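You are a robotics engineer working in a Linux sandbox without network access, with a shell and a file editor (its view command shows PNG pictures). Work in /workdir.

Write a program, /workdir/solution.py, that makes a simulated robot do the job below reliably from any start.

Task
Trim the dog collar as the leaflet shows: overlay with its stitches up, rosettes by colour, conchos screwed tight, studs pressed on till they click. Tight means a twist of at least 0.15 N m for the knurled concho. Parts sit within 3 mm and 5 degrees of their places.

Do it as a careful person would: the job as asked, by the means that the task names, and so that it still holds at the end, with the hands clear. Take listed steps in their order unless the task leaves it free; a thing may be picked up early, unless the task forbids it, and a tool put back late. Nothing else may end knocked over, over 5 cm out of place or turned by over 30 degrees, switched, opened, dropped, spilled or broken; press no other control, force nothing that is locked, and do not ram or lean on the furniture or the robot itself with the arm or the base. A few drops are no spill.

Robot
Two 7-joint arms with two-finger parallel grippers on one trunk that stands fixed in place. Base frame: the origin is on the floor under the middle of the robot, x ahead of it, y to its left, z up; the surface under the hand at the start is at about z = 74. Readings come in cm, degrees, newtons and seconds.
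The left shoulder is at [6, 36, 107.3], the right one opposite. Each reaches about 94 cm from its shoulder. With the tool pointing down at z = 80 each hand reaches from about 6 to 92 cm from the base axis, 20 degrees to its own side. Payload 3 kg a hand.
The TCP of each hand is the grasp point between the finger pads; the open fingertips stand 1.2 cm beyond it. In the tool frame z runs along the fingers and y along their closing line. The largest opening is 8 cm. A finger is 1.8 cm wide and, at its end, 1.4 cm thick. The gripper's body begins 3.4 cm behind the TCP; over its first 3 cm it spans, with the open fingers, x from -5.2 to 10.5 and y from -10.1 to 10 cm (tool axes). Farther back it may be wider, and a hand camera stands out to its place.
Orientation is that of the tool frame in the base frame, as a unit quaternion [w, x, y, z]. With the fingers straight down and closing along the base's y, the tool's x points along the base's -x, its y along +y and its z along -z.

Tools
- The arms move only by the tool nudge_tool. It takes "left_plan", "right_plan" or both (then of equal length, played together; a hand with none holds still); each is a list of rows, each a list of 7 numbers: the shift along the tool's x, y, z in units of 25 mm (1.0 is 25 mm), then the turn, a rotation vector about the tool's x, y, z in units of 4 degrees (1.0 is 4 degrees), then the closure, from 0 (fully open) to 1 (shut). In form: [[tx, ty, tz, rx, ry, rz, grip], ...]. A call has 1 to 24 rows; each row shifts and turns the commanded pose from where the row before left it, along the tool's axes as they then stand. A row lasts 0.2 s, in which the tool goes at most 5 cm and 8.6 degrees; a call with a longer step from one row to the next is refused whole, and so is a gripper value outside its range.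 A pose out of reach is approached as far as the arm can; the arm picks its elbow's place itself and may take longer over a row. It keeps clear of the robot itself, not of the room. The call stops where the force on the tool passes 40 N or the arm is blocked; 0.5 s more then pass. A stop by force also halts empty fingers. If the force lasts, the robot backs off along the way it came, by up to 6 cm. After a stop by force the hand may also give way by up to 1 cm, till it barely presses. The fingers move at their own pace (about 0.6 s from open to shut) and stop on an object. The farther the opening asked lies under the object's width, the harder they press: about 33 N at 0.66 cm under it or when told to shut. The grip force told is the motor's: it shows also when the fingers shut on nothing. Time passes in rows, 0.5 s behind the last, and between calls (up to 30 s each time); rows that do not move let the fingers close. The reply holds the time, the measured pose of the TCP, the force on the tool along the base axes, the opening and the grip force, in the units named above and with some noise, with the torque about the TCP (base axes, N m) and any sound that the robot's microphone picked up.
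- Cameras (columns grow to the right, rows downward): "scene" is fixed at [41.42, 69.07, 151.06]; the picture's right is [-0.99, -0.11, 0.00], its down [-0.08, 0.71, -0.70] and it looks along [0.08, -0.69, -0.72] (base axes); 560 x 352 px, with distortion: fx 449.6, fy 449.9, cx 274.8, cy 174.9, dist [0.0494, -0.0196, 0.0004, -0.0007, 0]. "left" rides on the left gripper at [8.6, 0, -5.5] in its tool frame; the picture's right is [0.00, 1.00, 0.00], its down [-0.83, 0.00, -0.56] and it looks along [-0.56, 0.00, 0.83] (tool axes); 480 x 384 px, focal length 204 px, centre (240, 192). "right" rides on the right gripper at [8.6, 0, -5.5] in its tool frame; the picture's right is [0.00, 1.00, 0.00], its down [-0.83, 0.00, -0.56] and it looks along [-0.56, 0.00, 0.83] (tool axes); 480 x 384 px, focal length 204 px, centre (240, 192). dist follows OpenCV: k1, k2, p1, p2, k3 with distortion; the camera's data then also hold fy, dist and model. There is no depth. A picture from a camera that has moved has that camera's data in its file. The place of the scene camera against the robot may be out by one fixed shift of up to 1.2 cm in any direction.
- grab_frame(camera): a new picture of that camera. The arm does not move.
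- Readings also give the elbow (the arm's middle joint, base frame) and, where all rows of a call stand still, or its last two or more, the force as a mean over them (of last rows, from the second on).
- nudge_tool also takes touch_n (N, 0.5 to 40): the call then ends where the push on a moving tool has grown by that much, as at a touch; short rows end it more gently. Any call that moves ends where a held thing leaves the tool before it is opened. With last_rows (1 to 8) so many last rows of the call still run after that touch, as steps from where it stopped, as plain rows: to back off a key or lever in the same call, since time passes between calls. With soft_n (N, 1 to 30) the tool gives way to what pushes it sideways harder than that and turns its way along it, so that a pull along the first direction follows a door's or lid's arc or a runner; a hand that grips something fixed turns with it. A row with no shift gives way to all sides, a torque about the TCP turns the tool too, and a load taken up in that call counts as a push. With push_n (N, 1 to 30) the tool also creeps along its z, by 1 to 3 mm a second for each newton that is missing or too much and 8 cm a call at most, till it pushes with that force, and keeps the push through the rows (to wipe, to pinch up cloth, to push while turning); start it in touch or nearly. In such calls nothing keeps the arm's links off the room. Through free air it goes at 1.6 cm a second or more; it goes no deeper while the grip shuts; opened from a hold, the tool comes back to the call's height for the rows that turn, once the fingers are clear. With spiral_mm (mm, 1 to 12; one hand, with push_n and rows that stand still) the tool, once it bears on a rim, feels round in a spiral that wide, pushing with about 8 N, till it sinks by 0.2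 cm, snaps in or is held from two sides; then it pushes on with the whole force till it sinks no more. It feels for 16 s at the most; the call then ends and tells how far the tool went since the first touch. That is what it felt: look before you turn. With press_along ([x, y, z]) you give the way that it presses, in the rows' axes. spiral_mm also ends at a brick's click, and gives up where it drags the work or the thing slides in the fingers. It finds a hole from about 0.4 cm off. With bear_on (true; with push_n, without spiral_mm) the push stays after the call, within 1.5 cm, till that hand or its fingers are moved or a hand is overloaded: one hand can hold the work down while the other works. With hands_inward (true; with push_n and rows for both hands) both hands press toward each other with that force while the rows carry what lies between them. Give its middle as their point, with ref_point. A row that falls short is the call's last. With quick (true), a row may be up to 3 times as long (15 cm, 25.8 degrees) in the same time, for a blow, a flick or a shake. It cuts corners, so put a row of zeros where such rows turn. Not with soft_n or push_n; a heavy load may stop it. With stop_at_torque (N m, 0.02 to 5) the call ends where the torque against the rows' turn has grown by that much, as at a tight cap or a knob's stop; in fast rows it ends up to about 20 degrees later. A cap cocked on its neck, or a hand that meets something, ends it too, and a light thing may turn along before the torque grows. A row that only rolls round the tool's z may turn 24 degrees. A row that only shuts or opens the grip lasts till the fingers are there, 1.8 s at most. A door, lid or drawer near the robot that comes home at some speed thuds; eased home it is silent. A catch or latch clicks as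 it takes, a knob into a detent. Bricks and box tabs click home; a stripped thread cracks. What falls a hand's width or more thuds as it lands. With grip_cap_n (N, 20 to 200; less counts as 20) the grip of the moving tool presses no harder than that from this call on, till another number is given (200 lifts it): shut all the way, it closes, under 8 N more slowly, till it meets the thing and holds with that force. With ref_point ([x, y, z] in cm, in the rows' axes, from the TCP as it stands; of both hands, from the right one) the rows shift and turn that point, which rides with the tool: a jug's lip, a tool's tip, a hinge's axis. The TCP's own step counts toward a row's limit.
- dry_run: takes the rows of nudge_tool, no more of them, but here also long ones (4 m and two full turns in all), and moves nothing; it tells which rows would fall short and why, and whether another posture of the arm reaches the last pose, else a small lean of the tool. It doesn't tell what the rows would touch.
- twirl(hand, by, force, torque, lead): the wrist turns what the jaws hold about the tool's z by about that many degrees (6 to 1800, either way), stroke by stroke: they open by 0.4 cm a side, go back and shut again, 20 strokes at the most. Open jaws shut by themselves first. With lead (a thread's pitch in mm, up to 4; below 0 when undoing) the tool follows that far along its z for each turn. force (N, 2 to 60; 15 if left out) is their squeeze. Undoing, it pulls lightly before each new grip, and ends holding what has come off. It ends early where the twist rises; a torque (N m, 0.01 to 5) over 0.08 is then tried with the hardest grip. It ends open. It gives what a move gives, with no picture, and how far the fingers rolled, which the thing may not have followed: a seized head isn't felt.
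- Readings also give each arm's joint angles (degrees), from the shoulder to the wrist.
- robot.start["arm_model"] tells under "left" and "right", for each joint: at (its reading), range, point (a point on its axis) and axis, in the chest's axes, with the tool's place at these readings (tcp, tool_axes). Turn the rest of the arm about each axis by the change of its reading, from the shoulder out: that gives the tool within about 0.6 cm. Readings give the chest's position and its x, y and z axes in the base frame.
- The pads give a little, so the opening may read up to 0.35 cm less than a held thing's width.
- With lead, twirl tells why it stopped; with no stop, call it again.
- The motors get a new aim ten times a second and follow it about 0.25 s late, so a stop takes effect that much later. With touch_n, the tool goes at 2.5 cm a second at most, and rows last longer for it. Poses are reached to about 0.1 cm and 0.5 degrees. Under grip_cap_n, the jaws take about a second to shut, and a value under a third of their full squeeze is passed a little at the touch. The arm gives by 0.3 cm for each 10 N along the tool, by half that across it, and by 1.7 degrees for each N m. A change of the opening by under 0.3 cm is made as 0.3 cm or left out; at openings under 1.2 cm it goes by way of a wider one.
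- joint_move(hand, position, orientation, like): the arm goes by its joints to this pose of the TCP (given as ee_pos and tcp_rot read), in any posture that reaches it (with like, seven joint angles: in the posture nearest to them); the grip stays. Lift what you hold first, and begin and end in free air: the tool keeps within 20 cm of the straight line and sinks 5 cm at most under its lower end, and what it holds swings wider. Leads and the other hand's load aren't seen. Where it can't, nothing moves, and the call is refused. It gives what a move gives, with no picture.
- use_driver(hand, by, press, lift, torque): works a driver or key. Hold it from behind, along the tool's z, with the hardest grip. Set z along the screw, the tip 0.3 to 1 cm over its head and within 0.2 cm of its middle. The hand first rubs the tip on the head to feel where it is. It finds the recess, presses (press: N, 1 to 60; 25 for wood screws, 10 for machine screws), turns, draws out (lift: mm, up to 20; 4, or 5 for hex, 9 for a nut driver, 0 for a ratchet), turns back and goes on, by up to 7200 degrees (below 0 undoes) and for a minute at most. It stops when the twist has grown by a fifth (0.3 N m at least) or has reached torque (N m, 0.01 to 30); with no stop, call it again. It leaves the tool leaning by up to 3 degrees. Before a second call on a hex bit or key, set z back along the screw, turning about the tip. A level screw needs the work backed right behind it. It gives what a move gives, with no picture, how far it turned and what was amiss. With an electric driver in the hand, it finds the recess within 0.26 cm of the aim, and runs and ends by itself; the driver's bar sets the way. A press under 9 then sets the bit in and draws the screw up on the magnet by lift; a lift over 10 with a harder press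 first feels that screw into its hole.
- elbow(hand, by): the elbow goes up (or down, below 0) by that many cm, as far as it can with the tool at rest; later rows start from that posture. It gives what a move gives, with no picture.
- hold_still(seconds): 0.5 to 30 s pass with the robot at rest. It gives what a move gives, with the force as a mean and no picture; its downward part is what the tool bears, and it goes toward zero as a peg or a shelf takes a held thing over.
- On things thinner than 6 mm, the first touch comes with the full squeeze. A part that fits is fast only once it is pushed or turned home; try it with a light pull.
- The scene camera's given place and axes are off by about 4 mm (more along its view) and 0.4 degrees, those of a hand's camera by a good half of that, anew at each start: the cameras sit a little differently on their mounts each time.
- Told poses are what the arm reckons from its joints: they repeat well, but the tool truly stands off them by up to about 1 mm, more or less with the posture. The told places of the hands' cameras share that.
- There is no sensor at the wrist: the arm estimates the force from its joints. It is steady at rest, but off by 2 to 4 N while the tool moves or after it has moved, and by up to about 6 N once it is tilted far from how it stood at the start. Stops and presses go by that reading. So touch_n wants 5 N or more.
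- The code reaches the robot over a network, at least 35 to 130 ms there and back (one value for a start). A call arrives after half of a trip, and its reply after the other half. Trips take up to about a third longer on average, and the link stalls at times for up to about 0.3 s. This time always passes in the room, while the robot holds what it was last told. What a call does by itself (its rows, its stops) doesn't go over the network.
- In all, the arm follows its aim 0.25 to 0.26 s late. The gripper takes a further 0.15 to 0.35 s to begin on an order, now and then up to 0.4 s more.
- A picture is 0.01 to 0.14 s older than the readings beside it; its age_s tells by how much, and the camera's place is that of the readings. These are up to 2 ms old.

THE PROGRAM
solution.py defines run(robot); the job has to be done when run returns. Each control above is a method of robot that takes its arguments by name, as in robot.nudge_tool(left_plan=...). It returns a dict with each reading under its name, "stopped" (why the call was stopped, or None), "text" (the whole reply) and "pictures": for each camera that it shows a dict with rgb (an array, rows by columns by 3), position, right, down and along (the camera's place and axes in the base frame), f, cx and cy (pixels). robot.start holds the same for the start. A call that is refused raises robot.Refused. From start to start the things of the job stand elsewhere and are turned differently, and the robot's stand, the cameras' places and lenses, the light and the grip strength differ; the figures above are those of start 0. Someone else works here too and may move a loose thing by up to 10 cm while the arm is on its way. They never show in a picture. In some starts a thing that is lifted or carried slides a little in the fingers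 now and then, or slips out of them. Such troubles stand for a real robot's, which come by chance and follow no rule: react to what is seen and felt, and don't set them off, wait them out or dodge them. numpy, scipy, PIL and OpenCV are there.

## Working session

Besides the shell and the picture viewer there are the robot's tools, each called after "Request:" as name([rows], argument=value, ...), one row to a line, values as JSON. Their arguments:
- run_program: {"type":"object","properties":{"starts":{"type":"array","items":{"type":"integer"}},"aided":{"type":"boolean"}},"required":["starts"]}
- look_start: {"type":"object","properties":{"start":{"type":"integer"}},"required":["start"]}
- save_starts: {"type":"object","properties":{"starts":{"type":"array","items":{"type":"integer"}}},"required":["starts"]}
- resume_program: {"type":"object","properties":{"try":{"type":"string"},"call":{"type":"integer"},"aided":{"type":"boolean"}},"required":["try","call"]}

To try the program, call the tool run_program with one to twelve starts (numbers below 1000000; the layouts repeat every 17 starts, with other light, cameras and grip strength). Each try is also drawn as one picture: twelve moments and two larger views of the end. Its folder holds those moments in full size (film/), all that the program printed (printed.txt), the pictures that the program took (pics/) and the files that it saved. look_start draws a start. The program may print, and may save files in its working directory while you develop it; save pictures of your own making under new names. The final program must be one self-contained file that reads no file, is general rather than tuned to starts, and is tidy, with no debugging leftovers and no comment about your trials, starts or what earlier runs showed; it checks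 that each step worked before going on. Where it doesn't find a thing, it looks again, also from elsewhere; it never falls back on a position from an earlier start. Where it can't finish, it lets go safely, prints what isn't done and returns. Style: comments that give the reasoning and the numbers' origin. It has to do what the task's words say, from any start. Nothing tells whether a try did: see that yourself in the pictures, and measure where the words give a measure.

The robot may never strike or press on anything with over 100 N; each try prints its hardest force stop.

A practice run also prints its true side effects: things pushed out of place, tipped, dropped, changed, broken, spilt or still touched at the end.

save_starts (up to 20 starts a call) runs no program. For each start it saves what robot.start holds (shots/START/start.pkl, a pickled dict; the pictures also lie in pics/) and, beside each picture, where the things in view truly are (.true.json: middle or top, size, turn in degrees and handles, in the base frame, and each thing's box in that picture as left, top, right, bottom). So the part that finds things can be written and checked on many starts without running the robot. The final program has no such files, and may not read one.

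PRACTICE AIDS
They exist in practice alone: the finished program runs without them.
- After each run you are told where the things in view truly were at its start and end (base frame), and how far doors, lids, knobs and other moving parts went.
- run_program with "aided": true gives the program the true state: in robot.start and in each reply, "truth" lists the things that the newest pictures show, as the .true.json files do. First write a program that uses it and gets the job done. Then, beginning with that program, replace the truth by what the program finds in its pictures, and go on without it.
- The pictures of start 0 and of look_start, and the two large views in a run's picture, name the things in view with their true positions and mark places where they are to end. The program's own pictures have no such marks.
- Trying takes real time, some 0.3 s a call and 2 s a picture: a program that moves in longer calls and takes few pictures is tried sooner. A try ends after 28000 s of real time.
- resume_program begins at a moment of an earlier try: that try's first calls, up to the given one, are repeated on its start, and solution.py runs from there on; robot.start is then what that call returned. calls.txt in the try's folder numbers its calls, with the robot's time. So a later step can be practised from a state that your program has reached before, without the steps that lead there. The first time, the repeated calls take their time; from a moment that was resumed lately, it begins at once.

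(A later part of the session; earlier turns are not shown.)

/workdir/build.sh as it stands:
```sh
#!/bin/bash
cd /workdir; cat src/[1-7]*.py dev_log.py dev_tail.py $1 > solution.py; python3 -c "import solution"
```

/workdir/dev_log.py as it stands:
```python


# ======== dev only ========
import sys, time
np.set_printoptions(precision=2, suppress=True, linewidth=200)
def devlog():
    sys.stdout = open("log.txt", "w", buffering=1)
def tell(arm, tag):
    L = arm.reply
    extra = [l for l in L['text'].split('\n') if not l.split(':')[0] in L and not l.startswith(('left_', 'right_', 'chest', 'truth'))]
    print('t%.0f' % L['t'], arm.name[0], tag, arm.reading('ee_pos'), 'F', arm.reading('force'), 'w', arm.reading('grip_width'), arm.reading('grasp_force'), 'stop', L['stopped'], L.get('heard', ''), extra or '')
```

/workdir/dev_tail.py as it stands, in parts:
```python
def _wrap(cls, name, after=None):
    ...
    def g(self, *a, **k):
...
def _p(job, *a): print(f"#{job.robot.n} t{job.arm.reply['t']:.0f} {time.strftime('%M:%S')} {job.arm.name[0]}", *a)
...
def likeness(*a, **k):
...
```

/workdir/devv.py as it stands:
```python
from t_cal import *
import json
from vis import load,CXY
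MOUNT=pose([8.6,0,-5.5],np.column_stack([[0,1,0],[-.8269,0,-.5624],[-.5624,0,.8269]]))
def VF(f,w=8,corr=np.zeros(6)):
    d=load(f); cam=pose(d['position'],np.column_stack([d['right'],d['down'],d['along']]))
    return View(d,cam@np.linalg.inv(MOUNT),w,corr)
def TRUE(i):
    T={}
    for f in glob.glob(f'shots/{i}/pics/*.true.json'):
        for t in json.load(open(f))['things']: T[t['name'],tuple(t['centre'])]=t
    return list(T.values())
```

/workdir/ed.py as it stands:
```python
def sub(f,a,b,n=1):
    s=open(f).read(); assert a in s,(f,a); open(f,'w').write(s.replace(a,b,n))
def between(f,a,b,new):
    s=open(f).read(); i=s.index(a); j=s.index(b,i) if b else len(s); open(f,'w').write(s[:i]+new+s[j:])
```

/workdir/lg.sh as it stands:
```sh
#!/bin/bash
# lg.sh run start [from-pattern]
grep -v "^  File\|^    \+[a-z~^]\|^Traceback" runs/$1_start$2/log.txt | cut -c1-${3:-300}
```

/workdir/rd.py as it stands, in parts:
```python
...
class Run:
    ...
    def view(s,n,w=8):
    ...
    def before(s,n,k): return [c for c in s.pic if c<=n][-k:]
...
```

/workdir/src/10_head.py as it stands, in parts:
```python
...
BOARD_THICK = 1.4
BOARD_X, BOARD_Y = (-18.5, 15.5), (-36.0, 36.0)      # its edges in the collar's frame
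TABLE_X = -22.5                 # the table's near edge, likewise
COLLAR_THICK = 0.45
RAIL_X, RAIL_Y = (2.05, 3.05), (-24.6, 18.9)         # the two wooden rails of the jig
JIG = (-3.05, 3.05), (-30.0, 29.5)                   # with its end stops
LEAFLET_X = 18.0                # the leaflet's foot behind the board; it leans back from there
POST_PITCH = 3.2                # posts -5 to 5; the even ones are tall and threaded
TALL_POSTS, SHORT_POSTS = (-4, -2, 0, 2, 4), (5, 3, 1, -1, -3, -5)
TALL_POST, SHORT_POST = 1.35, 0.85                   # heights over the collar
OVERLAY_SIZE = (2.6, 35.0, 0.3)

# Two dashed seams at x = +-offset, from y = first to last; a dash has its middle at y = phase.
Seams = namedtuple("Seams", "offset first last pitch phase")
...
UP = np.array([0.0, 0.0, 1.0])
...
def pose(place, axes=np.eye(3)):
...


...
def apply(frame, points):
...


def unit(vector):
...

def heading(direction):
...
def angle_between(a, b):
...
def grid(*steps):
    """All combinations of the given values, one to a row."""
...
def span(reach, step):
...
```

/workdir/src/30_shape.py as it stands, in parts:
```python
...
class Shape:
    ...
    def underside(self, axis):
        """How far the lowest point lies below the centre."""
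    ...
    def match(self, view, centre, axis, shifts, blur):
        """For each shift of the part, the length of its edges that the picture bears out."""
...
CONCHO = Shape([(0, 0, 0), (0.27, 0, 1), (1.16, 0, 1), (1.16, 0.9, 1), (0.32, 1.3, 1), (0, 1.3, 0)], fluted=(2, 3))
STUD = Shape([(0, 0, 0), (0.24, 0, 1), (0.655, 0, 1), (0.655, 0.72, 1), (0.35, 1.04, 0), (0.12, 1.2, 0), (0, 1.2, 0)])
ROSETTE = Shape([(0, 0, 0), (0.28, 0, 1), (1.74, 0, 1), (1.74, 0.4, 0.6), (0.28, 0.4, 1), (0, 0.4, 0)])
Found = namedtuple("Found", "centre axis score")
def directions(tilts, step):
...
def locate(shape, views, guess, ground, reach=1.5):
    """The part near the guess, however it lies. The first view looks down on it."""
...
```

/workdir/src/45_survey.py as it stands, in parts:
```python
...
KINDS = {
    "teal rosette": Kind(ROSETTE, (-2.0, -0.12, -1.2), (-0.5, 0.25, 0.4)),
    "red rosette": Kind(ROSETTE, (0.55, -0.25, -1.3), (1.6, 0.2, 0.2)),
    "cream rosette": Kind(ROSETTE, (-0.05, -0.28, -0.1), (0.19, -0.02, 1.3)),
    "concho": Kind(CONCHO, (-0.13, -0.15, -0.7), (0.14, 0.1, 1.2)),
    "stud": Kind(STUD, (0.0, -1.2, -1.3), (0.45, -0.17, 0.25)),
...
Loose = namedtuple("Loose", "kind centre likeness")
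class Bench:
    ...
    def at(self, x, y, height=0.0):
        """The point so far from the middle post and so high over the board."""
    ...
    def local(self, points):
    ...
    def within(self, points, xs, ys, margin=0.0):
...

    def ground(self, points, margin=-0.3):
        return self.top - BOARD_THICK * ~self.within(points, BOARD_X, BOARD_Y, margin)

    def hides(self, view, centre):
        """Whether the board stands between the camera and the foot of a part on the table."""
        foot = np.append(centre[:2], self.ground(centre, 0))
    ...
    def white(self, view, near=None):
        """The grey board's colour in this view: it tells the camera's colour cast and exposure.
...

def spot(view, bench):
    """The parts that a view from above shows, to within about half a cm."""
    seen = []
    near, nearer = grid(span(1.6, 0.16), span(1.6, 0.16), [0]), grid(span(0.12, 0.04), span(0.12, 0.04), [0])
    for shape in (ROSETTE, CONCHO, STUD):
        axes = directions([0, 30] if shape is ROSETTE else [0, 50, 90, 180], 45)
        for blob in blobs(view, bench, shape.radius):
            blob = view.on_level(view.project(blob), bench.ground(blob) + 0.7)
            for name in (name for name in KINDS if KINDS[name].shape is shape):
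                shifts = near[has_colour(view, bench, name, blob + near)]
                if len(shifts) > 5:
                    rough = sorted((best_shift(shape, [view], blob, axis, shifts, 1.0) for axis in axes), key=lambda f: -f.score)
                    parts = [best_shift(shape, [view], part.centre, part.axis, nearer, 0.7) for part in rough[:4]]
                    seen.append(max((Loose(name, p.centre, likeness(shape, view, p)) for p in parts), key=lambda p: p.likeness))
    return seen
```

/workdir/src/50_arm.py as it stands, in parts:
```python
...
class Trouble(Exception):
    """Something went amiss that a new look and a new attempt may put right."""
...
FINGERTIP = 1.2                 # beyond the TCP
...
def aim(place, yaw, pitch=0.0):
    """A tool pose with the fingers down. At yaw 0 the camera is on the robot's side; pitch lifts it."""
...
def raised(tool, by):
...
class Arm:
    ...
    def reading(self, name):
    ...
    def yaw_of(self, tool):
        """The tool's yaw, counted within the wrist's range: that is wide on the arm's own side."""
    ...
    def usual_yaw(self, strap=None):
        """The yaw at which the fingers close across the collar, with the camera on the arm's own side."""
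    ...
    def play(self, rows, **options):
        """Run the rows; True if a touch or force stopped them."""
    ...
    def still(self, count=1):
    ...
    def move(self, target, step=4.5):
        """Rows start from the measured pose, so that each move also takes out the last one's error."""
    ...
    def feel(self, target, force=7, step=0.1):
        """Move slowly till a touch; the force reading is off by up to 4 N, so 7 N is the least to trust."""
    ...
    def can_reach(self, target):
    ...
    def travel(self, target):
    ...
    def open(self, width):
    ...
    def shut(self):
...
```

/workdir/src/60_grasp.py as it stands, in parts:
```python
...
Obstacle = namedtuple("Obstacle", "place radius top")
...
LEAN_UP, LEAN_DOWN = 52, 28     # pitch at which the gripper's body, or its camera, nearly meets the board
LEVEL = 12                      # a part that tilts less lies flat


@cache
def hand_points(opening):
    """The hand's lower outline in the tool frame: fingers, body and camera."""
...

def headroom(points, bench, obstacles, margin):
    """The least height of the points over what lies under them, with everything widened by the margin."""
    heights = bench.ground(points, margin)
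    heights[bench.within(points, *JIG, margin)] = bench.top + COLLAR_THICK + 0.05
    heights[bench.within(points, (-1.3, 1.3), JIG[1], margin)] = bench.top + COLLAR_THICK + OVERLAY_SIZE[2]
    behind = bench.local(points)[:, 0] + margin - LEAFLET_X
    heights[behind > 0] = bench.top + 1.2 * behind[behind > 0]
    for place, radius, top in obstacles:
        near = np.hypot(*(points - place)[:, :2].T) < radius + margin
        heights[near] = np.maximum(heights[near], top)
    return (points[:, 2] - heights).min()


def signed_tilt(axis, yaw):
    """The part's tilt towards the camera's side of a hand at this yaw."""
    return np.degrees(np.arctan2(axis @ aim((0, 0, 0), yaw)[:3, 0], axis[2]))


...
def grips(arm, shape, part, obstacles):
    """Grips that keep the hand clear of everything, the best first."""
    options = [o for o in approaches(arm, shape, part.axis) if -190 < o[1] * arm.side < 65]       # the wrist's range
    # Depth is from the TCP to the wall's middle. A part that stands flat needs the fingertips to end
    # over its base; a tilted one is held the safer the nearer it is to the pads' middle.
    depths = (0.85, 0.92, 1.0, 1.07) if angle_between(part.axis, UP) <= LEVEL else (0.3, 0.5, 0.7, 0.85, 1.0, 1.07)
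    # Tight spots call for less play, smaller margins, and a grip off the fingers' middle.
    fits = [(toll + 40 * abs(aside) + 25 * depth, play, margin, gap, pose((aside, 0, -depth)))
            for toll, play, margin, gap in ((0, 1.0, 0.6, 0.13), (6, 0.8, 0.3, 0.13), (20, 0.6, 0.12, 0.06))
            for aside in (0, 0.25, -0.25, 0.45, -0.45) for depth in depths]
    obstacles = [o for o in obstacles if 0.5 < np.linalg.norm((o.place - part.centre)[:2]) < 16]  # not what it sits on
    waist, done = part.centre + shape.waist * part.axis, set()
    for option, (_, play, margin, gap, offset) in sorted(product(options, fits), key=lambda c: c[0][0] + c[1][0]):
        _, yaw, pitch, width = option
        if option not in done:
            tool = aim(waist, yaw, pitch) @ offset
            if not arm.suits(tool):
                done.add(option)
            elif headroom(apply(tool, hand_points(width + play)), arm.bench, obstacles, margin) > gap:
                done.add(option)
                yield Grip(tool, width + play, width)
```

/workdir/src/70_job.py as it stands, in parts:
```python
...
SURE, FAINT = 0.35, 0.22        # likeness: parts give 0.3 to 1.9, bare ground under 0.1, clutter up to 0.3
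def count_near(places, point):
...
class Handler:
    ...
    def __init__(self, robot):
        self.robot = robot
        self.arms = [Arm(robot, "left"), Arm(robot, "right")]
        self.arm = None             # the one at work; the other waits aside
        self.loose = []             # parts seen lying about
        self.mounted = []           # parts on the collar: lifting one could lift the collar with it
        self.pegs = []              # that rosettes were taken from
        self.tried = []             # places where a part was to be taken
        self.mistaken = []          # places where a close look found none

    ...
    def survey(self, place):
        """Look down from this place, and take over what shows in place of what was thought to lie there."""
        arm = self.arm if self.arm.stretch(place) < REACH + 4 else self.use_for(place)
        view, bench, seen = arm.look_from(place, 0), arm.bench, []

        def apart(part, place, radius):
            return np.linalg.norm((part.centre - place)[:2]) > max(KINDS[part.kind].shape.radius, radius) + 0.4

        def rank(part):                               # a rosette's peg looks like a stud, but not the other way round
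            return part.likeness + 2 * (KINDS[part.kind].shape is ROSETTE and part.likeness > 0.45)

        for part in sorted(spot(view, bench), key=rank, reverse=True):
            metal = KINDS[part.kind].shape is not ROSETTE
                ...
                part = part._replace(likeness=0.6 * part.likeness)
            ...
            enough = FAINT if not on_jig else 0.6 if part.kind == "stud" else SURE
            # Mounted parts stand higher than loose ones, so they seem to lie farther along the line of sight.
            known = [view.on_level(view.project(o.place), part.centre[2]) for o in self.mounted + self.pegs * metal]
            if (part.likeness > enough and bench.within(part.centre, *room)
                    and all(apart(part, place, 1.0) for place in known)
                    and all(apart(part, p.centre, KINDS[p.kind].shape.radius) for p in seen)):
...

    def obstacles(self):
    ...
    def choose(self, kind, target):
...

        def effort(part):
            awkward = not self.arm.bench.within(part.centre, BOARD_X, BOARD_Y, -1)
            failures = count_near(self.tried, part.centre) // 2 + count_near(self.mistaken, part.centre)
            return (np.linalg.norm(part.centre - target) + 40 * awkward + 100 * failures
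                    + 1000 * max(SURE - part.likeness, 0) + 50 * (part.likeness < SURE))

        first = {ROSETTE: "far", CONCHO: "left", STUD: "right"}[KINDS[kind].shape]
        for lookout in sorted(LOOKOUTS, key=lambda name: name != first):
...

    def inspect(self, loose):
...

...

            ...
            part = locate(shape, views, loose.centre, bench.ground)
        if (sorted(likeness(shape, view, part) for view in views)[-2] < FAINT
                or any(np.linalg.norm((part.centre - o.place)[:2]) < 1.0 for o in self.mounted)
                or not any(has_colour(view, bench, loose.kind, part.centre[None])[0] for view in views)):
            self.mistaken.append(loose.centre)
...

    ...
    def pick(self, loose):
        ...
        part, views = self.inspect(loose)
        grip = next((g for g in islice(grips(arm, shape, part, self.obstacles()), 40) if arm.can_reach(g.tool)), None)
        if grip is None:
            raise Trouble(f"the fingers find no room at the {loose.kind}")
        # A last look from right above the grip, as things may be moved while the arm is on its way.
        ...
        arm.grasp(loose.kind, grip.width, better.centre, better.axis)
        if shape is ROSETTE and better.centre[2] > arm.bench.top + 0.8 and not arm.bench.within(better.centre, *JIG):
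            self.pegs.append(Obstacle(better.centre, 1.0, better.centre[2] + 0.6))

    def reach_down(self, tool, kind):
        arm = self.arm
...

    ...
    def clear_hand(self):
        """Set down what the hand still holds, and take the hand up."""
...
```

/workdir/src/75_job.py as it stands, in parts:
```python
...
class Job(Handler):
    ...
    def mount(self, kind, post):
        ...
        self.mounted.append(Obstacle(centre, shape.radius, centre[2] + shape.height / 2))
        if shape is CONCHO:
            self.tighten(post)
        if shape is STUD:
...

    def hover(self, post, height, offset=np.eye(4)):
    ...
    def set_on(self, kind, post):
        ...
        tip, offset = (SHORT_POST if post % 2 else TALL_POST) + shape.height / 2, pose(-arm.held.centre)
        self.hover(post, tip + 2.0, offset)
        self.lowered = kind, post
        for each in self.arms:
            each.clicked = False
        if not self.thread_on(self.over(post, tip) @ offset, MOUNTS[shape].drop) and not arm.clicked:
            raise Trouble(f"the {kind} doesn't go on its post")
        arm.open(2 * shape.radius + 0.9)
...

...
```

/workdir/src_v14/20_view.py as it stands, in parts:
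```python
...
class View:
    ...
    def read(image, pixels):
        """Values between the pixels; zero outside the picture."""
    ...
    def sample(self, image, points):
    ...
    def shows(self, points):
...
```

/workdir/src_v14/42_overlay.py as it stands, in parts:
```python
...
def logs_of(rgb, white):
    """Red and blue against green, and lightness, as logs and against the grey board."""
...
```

View /workdir/view/a.png

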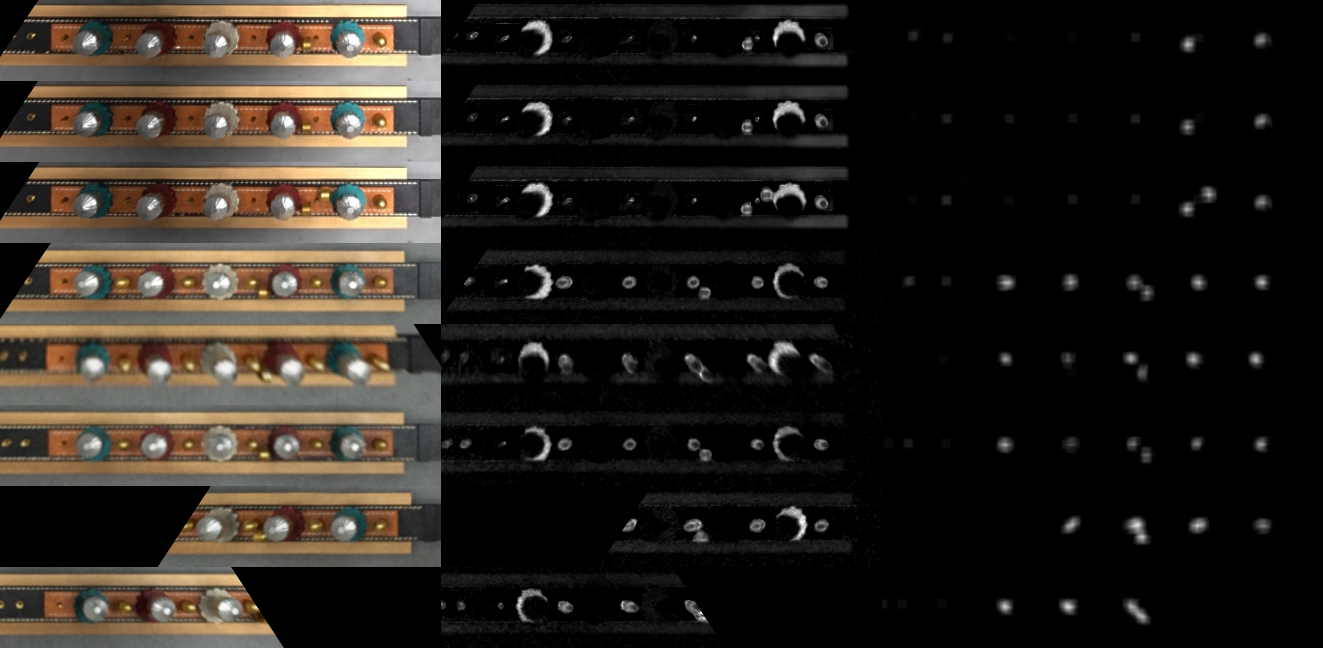

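```bash
cd /workdir && python3 - <<'EOF'
from ed import *
f='src/45_survey.py'
sub(f,'''    def ground(self, points, margin=-0.3):
        return self.top - BOARD_THICK * ~self.within(points, BOARD_X, BOARD_Y, margin)
''','''    def ground(self, points, margin=-0.3):
        """The height of table, board, jig or overlay under the points, each widened by the margin."""
        steps = ((BOARD_X, BOARD_Y, BOARD_THICK), (*JIG, COLLAR_THICK), (*OVERLAY_AREA, OVERLAY_SIZE[2]))
        return self.top - BOARD_THICK + sum(step * self.within(points, xs, ys, margin) for xs, ys, step in steps)
''')
sub(f,'''def spot(view, bench):
    """The parts that a view from above shows, to within about half a cm."""
    seen = []
''','''def studs_on_jig(view, bench):
    """A stud's edges are faint on the orange overlay, so there it is found by its yellow."""
    points = apply(bench.collar, grid(span(3.6, 0.1), np.arange(*JIG[1], 0.1), [0.9])).reshape(73, -1, 3)
    red, blue, _ = np.moveaxis(logs_of(view.sample(view.rgb, points), bench.white(view)), -1, 0)
    yellow = -(red + blue) * (red > 0) * view.shows(points)           # brass gives about 0.5, wood 0.2, the overlay 0
    yellow -= cv2.blur(yellow, (41, 1)).clip(0)                       # a rail stays the same along the collar
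    share = cv2.GaussianBlur((yellow > 0.2).astype(np.float32), (0, 0), 3.5)
    peaks = (share == cv2.dilate(share, np.ones((11, 11)))) & (share > 0.1)
    return [Loose("stud", centre, value) for centre, value in zip(points[peaks], share[peaks])]


def spot(view, bench):
    """The parts that a view from above shows, to within about half a cm."""
    seen = []
''')
sub('src/10_head.py','OVERLAY_SIZE = (2.6, 35.0, 0.3)\n','OVERLAY_SIZE = (2.6, 35.0, 0.3)\nOVERLAY_AREA = (-1.3, 1.3), (-17.5, 17.5)            # once it is laid\n')
sub('src/60_grasp.py','''    heights[bench.within(points, *JIG, margin)] = bench.top + COLLAR_THICK + 0.05
    heights[bench.within(points, (-1.3, 1.3), JIG[1], margin)] = bench.top + COLLAR_THICK + OVERLAY_SIZE[2]
''','')
EOF
./build.sh; cat > t_u.py <<'EOF'
from rd import *
import os,sys
from multiprocessing import Pool
def surveys(R):
    mounted=set()
    for l in R.log:
        m=re.match(r'#(\d+) \S+ \S+ [lr] sat (-?\d) [-\d]',l)
        if m: mounted.add(int(m[2]))
        m=re.match(r'#(\d+) \S+ \S+ [lr] loose',l)
        if m: yield int(m[1]),set(mounted)
def one(a):
    r,n,M=a; R=Run(r); v=R.view(n); b=v.bench
    return [(r,n,p.likeness,b.local(p.centre),min([np.hypot(b.local(p.centre)[0],b.local(p.centre)[1]-3.2*k) for k in M if k%2]+[99]),unit(p.centre-v.eye)[2]) for p in studs_on_jig(v,b)]
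if __name__=='__main__':
    A=[]
    for d in sorted(glob.glob('runs/01[4-8]*')):
        r=d[5:]
        try: R=Run(r)
        except Exception: continue
        if len(R.cal)==2: A+=[(r,n,M) for n,M in surveys(R)]
    with Pool(2) as P: X=sum(P.map(one,A),[])
    print(len(A),'views')
    S=[x for x in X if x[4]<0.9]; print('mounted',len(S),np.percentile([x[2] for x in S],[1,5,25,50,90]).round(2),'dist',np.percentile([x[4] for x in S],[50,90,99]).round(2))
    from collections import defaultdict
    G=defaultdict(list)
    for x in X:
        if x[4]>=0.9 and x[2]>0.2:
            k=round(x[3][1]/3.2); post=abs(k)<=5 and abs(x[3][1]-3.2*k)<0.6 and abs(x[3][0])<0.6
            G['tall post' if post and k%2==0 else 'short post' if post else 'y>21' if x[3][1]>21 else 'y<-19' if x[3][1]<-19 else (x[0],round(x[3][0]),round(x[3][1]))].append(x[2])
    for k,v in G.items(): print(k,len(v),np.percentile(v,[0,50,90,100]).round(2))
EOF
python3 t_u.py
```

```text
367 views
mounted 373 [0.41 0.49 0.61 0.67 0.77] dist [0.36 0.71 0.85]
y>21 315 [0.2  0.38 0.53 0.68]
tall post 361 [0.2  0.37 0.62 0.76]
short post 463 [0.2  0.55 0.79 0.86]
y<-19 99 [0.2  0.28 0.37 0.49]
('014_start104', -1, 7) 1 [0.36 0.36 0.36 0.36]
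('014_start104', 0, -12) 1 [0.23 0.23 0.23 0.23]
('014_start104', 0, -15) 1 [0.2 0.2 0.2 0.2]
('014_start104', -1, -3) 1 [0.78 0.78 0.78 0.78]
('014_start104', -1, 15) 1 [0.72 0.72 0.72 0.72]
('014_start114', -1, -6) 1 [0.42 0.42 0.42 0.42]
('014_start114', -1, 12) 1 [0.4 0.4 0.4 0.4]
('014_start114', -4, -4) 5 [0.22 0.33 0.42 0.45]
('014_start114', -2, -7) 1 [0.25 0.25 0.25 0.25]
('014_start114', -2, -9) 10 [0.23 0.26 0.3  0.33]
('014_start114', 0, -15) 3 [0.2  0.21 0.29 0.31]
('014_start114', -4, -3) 14 [0.21 0.25 0.36 0.43]
('014_start114', -2, -10) 14 [0.2  0.24 0.26 0.26]
('014_start114', 1, -19) 2 [0.21 0.28 0.33 0.35]
('014_start114', -1, -10) 1 [0.22 0.22 0.22 0.22]
('014_start114', -3, -2) 1 [0.26 0.26 0.26 0.26]
('014_start5', -1, -10) 4 [0.2  0.21 0.22 0.22]
('014_start5', 0, -15) 1 [0.22 0.22 0.22 0.22]
('014_start5', -1, 3) 1 [0.7 0.7 0.7 0.7]
('016_start102', -1, -3) 1 [0.23 0.23 0.23 0.23]
('016_start102', -1, -15) 1 [0.25 0.25 0.25 0.25]
('016_start104', -1, -12) 1 [0.24 0.24 0.24 0.24]
('016_start104', -1, 7) 1 [0.3 0.3 0.3 0.3]
('016_start104', 0, -15) 1 [0.24 0.24 0.24 0.24]
('016_start12', -1, -6) 1 [0.28 0.28 0.28 0.28]
('016_start12', -1, -15) 1 [0.26 0.26 0.26 0.26]
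('016_start12', 0, -1) 2 [0.47 0.51 0.54 0.55]
('016_start12', -1, -1) 4 [0.47 0.52 0.59 0.61]
('017_start38', -1, -18) 1 [0.22 0.22 0.22 0.22]
('017_start38', -1, -12) 1 [0.29 0.29 0.29 0.29]
('017_start38', -1, -6) 1 [0.38 0.38 0.38 0.38]
('017_start38', 0, -15) 1 [0.22 0.22 0.22 0.22]
('017_start41', -1, -12) 1 [0.21 0.21 0.21 0.21]
('017_start41', -1, -19) 1 [0.2 0.2 0.2 0.2]
('017_start41', 0, -15) 1 [0.25 0.25 0.25 0.25]
('017_start50', -1, 7) 1 [0.3 0.3 0.3 0.3]
('018_start35', -1, 1) 1 [0.2 0.2 0.2 0.2]
('018_start35', -1, -18) 1 [0.24 0.24 0.24 0.24]
('018_start43', -1, 7) 1 [0.28 0.28 0.28 0.28]
('018_start43', 0, -6) 1 [0.21 0.21 0.21 0.21]
('018_start43', 0, -19) 7 [0.23 0.3  0.39 0.4 ]
('018_start43', 0, 9) 2 [0.73 0.76 0.77 0.78]
('018_start43', 1, 9) 7 [0.72 0.75 0.77 0.77]
('018_start43', -1, 11) 5 [0.57 0.65 0.7  0.72]
('018_start44', -1, 1) 1 [0.28 0.28 0.28 0.28]
('018_start44', -1, -19) 1 [0.23 0.23 0.23 0.23]
('018_start44', 0, 4) 7 [0.31 0.44 0.59 0.7 ]
('018_start44', 1, 4) 51 [0.25 0.61 0.76 0.79]
('018_start44', 1, 5) 2 [0.55 0.58 0.6  0.61]
('018_start44', -1, -9) 5 [0.45 0.47 0.53 0.56]
('018_start44', -1, -10) 1 [0.37 0.37 0.37 0.37]
('018_start44', -1, -18) 1 [0.37 0.37 0.37 0.37]
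('018_start44', 0, -19) 1 [0.33 0.33 0.33 0.33]
('018_start47', -1, 1) 1 [0.35 0.35 0.35 0.35]
('018_start47', -1, 7) 1 [0.25 0.25 0.25 0.25]
```

```bash
cd /workdir && sed -i "s/runs\/01\[4-8\]\*/runs\/01[6-8]*/; s/for n,M in surveys(R)\]/for n,M in surveys(R) if 4 in M and n>max([int(l.split()[0][1:]) for l in R.log if ' inspect concho' in l])]/; s/sat (-?\\\\d) \[-\\\\d\]/sat (-?\\\\d) /" t_u.py && sed -i "s/if m: mounted.add(int(m\[2\]))/if m and 'None' not in l: mounted.add(int(m[2]))/" t_u.py && python3 t_u.py
```

```text
Traceback (most recent call last):
  File "/workdir/t_u.py", line 20, in <module>
    if len(R.cal)==2: A+=[(r,n,M) for n,M in surveys(R) if 4 in M and n>max([int(l.split()[0][1:]) for l in R.log if ' inspect concho' in l])]
                                                                        ~~~^^^^^^^^^^^^^^^^^^^^^^^^^^^^^^^^^^^^^^^^^^^^^^^^^^^^^^^^^^^^^^^^^^
ValueError: max() iterable argument is empty
```

```bash
cd /workdir && sed -i "s/if ' inspect concho' in l\])/if ' inspect concho' in l]+[0])/; s/if 4 in M and/if {4,-4,2,-2,0}<=M and/" t_u.py && python3 t_u.py
```

```text
98 views
mounted 300 [0.41 0.48 0.6  0.66 0.78] dist [0.41 0.72 0.85]
y>21 109 [0.2  0.39 0.54 0.68]
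short post 93 [0.21 0.62 0.82 0.84]
y<-19 28 [0.21 0.33 0.42 0.49]
('018_start43', 0, -19) 6 [0.23 0.28 0.36 0.4 ]
('018_start43', 0, 9) 2 [0.73 0.76 0.77 0.78]
('018_start43', 1, 9) 7 [0.72 0.75 0.77 0.77]
('018_start43', -1, 11) 5 [0.57 0.65 0.7  0.72]
('018_start44', 0, 4) 7 [0.31 0.44 0.59 0.7 ]
('018_start44', 1, 4) 51 [0.25 0.61 0.76 0.79]
('018_start44', 1, 5) 2 [0.55 0.58 0.6  0.61]
('018_start44', -1, -9) 5 [0.45 0.47 0.53 0.56]
('018_start44', -1, -10) 1 [0.37 0.37 0.37 0.37]
('018_start44', -1, -18) 1 [0.37 0.37 0.37 0.37]
('018_start44', 0, -19) 1 [0.33 0.33 0.33 0.33]
```

```bash
cd /workdir && sed -i "s/else 'short post' if post else/else (x[0],'post',k) if post else/" t_u.py && python3 t_u.py | grep post; ./lg.sh 018 44 100 | grep " sat -\?[135]"; ./lg.sh 017 41 100 | grep " sat -\?[135]"
```

```text
('018_start35', 'post', 5) 1 [0.78 0.78 0.78 0.78]
('018_start43', 'post', -3) 5 [0.21 0.23 0.23 0.23]
('018_start43', 'post', 5) 2 [0.52 0.58 0.63 0.64]
('018_start43', 'post', -1) 5 [0.21 0.23 0.27 0.3 ]
('018_start43', 'post', -5) 8 [0.21 0.25 0.3  0.31]
('018_start44', 'post', -1) 1 [0.26 0.26 0.26 0.26]
('018_start44', 'post', 5) 1 [0.63 0.63 0.63 0.63]
('018_start44', 'post', -3) 57 [0.36 0.74 0.82 0.84]
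('018_start44', 'post', -5) 13 [0.21 0.23 0.28 0.28]
#612 t736 56:18 l sat 5 0.00 [0.79] TRUE brass st d=[0.11 0.02 0.14] tilt 0 yaw 86.0
#657 t780 57:37 l sat 3 0.20 [0.79] TRUE brass st d=[ 0.01 -0.08  0.13] tilt 0 yaw -22.0
#733 t867 01:17 l sat 1 -0.02 [0.63] TRUE brass st d=[0.01 0.12 0.12] tilt 0 yaw -29.0
#778 t910 02:55 l sat -1 0.12 [0.71] TRUE brass st d=[0.11 0.12 0.1 ] tilt 0 yaw 160.0
```

```bash
cd /workdir && cp -r src src_v18 && python3 - <<'EOF'
from ed import *
f='src/45_survey.py'
sub(f,"np.arange(*JIG[1], 0.1), [0.9]))","span(21, 0.1), [0.9]))")
sub(f,"& (share > 0.1)\n","& (share > 0.35)          # studs give 0.4 and more, posts 0.3\n")

f='src/60_grasp.py'
between(f,'def headroom(','def signed_tilt','''def skyline(points, bench, obstacles, margin):
    """The height of what lies under the points, with everything widened by the margin."""
    heights = bench.ground(points, margin)
    behind = bench.local(points)[:, 0] + margin - LEAFLET_X
    heights[behind > 0] = bench.top + 1.2 * behind[behind > 0]
    for place, radius, top in obstacles:
        near = np.hypot(*(points - place)[:, :2].T) < radius + margin
        heights[near] = np.maximum(heights[near], top)
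    return heights


def headroom(points, bench, obstacles, margin):
    return (points[:, 2] - skyline(points, bench, obstacles, margin)).min()


''')
sub(f,'''    obstacles = [o for o in obstacles if 0.5 < np.linalg.norm((o.place - part.centre)[:2]) < 16]  # not what it sits on
''','')
s=open(f).read().rstrip('\n')+'''


def strokes(arm, shape, part, obstacles):
    """Pairs of poses between which the shut fingertips, on the part's top, draw it towards open board."""
    bench, circle, path = arm.bench, np.array(directions([90], 30)), np.linspace(0, STROKE, 6)[:, None, None]
    top = np.append((part.centre + shape.waist * part.axis)[:2], part.centre[2] + shape.underside(-part.axis))

    def roughness(way):                               # of the part's path; the near half is the more open one
        points = (part.centre + path * way + shape.radius * circle).reshape(-1, 3)
        return abs(skyline(points, bench, obstacles, 0.1) - bench.top).mean() + 0.03 * way @ bench.collar[:3, 0]

    # In a nook the fingertips may have to stand off the part's middle. Behind it is best, as a rolling part lags.
    offsets = grid(span(0.55, 0.55), span(1.0, 0.5), [-FINGERTIP])
    for way in sorted(circle, key=roughness)[:5]:
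        tools = [aim(top, arm.usual_yaw() + swing) @ pose(offset) for swing in (0, 45, -45, 90, -90) for offset in offsets]
        for tool in sorted(tools, key=lambda tool: np.linalg.norm((tool[:3, 3] - top + 0.6 * way)[:2])):
            if headroom((apply(tool, hand_points(0)) + path * way).reshape(-1, 3), bench, obstacles, 0.1) > 0.05:
                yield tool, pose(STROKE * way)
'''
s=s.replace('"""Pairs of poses between which the shut fingertips, on the part\'s top, draw it towards open board."""','"""Poses of the shut fingertips on the part\'s top, each with a shift that draws it towards open board."""')
s=s.replace("LEVEL = 12                      # a part that tilts less lies flat\n","LEVEL = 12                      # a part that tilts less lies flat\nSTROKE = 2.5                    # how far a part is drawn out of a nook: from the overlay to beyond a rail\n")
open(f,'w').write(s)

f='src/70_job.py'
sub(f,'''        self.loose = []             # parts seen lying about
''','''        self.wanted = None          # the kind of part that is being fetched
        self.loose = []             # parts seen lying about
''')
between(f,'        for part in sorted(spot(view, bench), key=rank','            # Mounted parts stand higher','''        parts = [part for part in spot(view, bench) if part.kind != "stud" or not bench.on_jig(part.centre)]
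        if self.wanted == "stud":                     # till then the tall posts are bare, and as yellow
            parts += studs_on_jig(view, bench)
        for part in sorted(parts, key=rank, reverse=True):
            metal = KINDS[part.kind].shape is not ROSETTE
            if metal and bench.local(part.centre)[0] > RAIL_X[1]:           # the far half's rests and pegs mimic them
                part = part._replace(likeness=0.6 * part.likeness)
            # The jig's posts, eyelets and buckle pass for parts, so there it takes more, and the ends are left out.
            room, enough = ((((-5, 5), (-18, 21)), SURE) if bench.on_jig(part.centre) else
                            (((TABLE_X, BOARD_X[1]), BOARD_Y), FAINT))
''')
sub(f,"all(apart(part, place, 1.0) for place in known)","all(apart(part, place, 0.7 if bench.on_jig(place) else 1.0) for place in known)")
sub(f,'''            failures = count_near(self.tried, part.centre) // 2 + count_near(self.mistaken, part.centre)
''','''            # One that has failed waits till its neighbours are gone; not so on the jig, where it's in the way.
            failures = count_near(self.tried, part.centre) // 2 * (not self.arm.bench.on_jig(part.centre))
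            failures += count_near(self.mistaken, part.centre)
''')
sub(f,'''        first = {ROSETTE''','''        self.wanted = kind
        first = {ROSETTE''')
sub(f,'''        if (sorted(likeness(shape, view, part) for view in views)[-2] < FAINT
                or any(np.linalg.norm((part.centre - o.place)[:2]) < 1.0 for o in self.mounted)
''','''        fixed = [o for o in self.mounted + self.pegs * (shape is not ROSETTE) if o.top + 0.25 > part.centre[2]]
        if (sorted(likeness(shape, view, part) for view in views)[-2] < FAINT
                or any(np.linalg.norm((part.centre - o.place)[:2]) < 1.0 for o in fixed)
''')
sub(f,'''        grip = next((g for g in islice(grips(arm, shape, part, self.obstacles()), 40) if arm.can_reach(g.tool)), None)
        if grip is None:
            raise''','''        around = [o for o in self.obstacles() if 0.5 < np.linalg.norm((o.place - part.centre)[:2]) < 16]  # not under it
        grip = next((g for g in islice(grips(arm, shape, part, around), 40) if arm.can_reach(g.tool)), None)
        if grip is None or arm.bench.on_jig(part.centre) and count_near(self.tried, part.centre) % 3 == 0:
            self.rake(shape, part, around)
            raise''')
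sub(f,'''    def reach_down(self''','''    def rake(self, shape, part, obstacles):
        """Draw a part out of a nook where the fingers can't get at it. One on the table is too near its edge."""
        arm = self.arm
        for tool, shift in islice(strokes(arm, shape, part, obstacles), 40):
            if arm.bench.within(part.centre, BOARD_X, BOARD_Y) and arm.can_reach(tool):
                arm.travel(raised(tool, 2.5))
                arm.shut()
                arm.move(raised(tool, 0.7), step=1)
                if arm.feel(raised(tool, -0.7)):
                    arm.move(shift @ arm.tool, step=0.25)
                return

    def reach_down(self''')
sub(f,"and not arm.bench.within(better.centre, *JIG):","and not arm.bench.on_jig(better.centre):")
sub('src/45_survey.py','''    def ground(self''','''    def on_jig(self, point):
        return self.within(point, *JIG, 0.5)

    def ground(self''')

f='src/75_job.py'
sub(f,'''        self.hover(post, tip + 2.0, offset)
        self.lowered = kind, post
''','''        self.lowered = kind, post                     # even one that slips on the way may land on its post
        self.hover(post, tip + 2.0, offset)
''')
sub(f,'''        if shape is CONCHO:
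            self.tighten''','''        self.loose = [part for part in self.loose if np.linalg.norm((part.centre - centre)[:2]) > 0.9]
        if shape is CONCHO:
            self.tighten''')
EOF
./build.sh; grep -n "def feel" -A3 src/50_arm.py; grep -n "clicked" src/*.py
```

```text
116:    def feel(self, target, force=7, step=0.1):
117-        """Move slowly till a touch; the force reading is off by up to 4 N, so 7 N is the least to trust."""
118-        return self.play(self.rows(self.tool, target, step), touch_n=force)
119-
src/50_arm.py:37:        self.clicked = False
src/50_arm.py:95:            self.clicked |= "snap" in (self.reply.get("heard") or "")
src/75_job.py:197:            each.clicked = False
src/75_job.py:198:        if not self.thread_on(self.over(post, tip) @ offset, MOUNTS[shape].drop) and not arm.clicked:
src/75_job.py:201:        if self.gap_under(shape, post) is None and not arm.clicked:
src/75_job.py:238:        if any(each.clicked for each in self.arms):
src/75_job.py:244:        if not arm.feel(raised(top, -0.5)) and arm.tool[2, 3] < top[2, 3] - 0.35 and not arm.clicked:
src/75_job.py:248:            if not arm.clicked and arm.reading("force")[2] < 30:
src/75_job.py:251:        if not arm.clicked:
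```

```bash
cd /workdir && python3 - <<'EOF'
from ed import *
f='src/75_job.py'
sub(f,'''        self.hover(post, tip + 2.0, offset)
        for each in self.arms:
            each.clicked = False
''','''        for each in self.arms:
            each.clicked = False
        self.hover(post, tip + 2.0, offset)
''')
EOF
./build.sh; cat > t_w.py <<'EOF'
from rd import *
import time
class FR:
    start={'left_joint angles':[0]*7,'right_joint angles':[0]*7}
R=Run('018_start47')
for n in (362,386,506):
    vs=[R.view(c) for c in R.before(n,6)]; b=vs[0].bench
    p=locate(ROSETTE,vs,b.at(3,-9,0.7),b.ground); print(b.local(p.centre),angle_between(p.axis,UP),heading(p.axis))
def obst(b,n):
    P=lambda k,h: apply(b.collar,(0,k*3.2,h))
    O=[Obstacle(P(k,0),0.3,P(k,SHORT_POST if k%2 else TALL_POST)[2]) for k in range(-5,6)]
    if n:
        O+=[Obstacle(P(k,.5),1.74,P(k,.7)[2]) for k in TALL_POSTS]+[Obstacle(P(k,1.35),1.16,P(k,2.0)[2]) for k in TALL_POSTS]+[Obstacle(P(k,.9),.655,P(k,1.5)[2]) for k in n]
    return O+[Obstacle(b.at(7,y,1),1.0,b.top+1.6) for y in (-22,-14,6,14,22)]
arm=Arm(FR,'right'); arm.bench=b
for shape,c,ax,n in ((ROSETTE,p.centre,p.axis,0),(STUD,b.at(.5,8.4,1.4),np.array([0,-1.,0]),[5]),(STUD,b.at(1,4.6,1.4),np.array([0,1.,0]),[5,3,1]),(STUD,b.at(0,1.5,1.4),np.array([1.,0,0]),[5,3,1]),(CONCHO,b.at(1.5,3,1.4),UP,[5])):
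    part=Found(c,ax,1); O=[o for o in obst(b,n) if .5<np.linalg.norm((o.place-c)[:2])<16]; t=time.time()
    g=list(islice(grips(arm,shape,part,O),2)); t1=time.time()
    s=list(islice(strokes(arm,shape,part,O),2))
    print(b.local(c),'grips',[(b.local(x.tool[:3,3]),round(arm.yaw_of(x.tool))) for x in g],'\n   strokes',[(b.local(x[:3,3]),round(arm.yaw_of(x)),y[:2,3]) for x,y in s],'%.1f %.1f'%(t1-t,time.time()-t1))
EOF
python3 t_w.py
```

```text
[ 3.449 -8.751  0.045] 169.99999936726886 179.0362434679265
[ 3.462 -8.752  0.04 ] 169.99999936726886 179.0362434679265
[ 3.463 -8.746  0.055] 169.05474189106968 -171.24604323178391
[ 3.463 -8.746  0.055] grips [(array([ 3.568, -8.746,  1.211]), 180), (array([ 3.829, -8.746,  1.06 ]), 0)] 
   strokes [(array([ 2.913, -8.746,  1.782]), 180, array([2.5, 0. ])), (array([ 2.913, -8.746,  1.782]), 0, array([2.5, 0. ]))] 4.6 0.0
[0.5  8.4  0.95] grips [(array([0.457, 8.467, 1.965]), 76), (array([0.497, 8.616, 2.111]), 83)] 
   strokes [(array([0.   , 8.64 , 2.805]), 90, array([2.5, 0. ])), (array([-0.5  ,  8.64 ,  2.805]), 90, array([2.5, 0. ]))] 0.7 0.0
[1.   4.6  0.95] grips [] 
   strokes [(array([0.646, 4.006, 2.805]), 135, array([2.5, 0. ])), (array([0.5  , 3.81 , 2.805]), 90, array([2.5, 0. ]))] 2.5 0.0
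[-0.    1.5   0.95] grips [] 
   strokes [] 5.0 0.4
[1.5  3.   0.95] grips [] 
   strokes [(array([0.95, 3.  , 2.8 ]), 180, array([2.5, 0. ])), (array([0.95, 3.  , 2.8 ]), 0, array([2.5, 0. ]))] 0.4 0.0
```

```bash
cd /workdir && cat > xs.py <<'EOF'
import random
DROPS = {'rosette': [2, 5], 'concho': [2, 4, 7], 'stud': [2, 3, 5, 6, 8, 9]}
ST = dict(count={}, rng=None, tight=0)
_h0 = Job.hover
def _h(self, post, height, offset=np.eye(4)):
    arm = self.arm
    if arm.held:
        rng = ST['rng'] = ST['rng'] or random.Random(str(self.robot.start['left_ee_pos']) + str(arm.correction) + SEED)
        k = arm.held.kind.split()[-1]; ST['count'][k] = ST['count'].get(k, 0) + 1
        if ST['count'][k] in DROPS[k]:
            w = {'rosette': 3, 'concho': 2.2, 'stud': 1.4}[k]
            x, y = rng.uniform(-w, w), post * POST_PITCH + rng.uniform(-w, w)
            pitch = 0 if k == 'rosette' else rng.choice([0, 20, 35])
            arm.travel(aim(arm.bench.at(x, y, 0.45 + 2.6 + 1.2), arm.usual_yaw(), 0)); arm.move(aim(arm.tool[:3, 3], arm.usual_yaw(), pitch))
            print('DROP', arm.held.kind, 'at %.1f %.1f' % (x, y), pitch)
            arm.open(arm.held_width + 0.7); arm.play(arm.still(3))
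            raise Trouble('induced drop')
    return _h0(self, post, height, offset)
Job.hover = _h
_t0 = Job.tighten
def _t(self, post):
    ST['tight'] += 1
    if ST['tight'] <= REAL: _t0(self, post)
Job.tighten = _t
_a0 = Job.attempt
def _a(self, *a):
    try: return _a0(self, *a)
    except Stuck as e:
        print('Stuck', e, a[1:]); ST['stuck'] = ST.get('stuck', 0) + 1
        if ST['stuck'] > 1: raise
        self.clear_hand()
Job.attempt = _a
_wrap(Job, 'rake', lambda j, r, a, k: _p(j, 'raked', j.arm.bench.local(a[1].centre), '->', j.arm.bench.local(j.arm.tool[:3, 3]), j.arm.reading('force')))
SEED, REAL = 'a', 0
EOF
./build.sh xs.py
```

```text
(no output)
```

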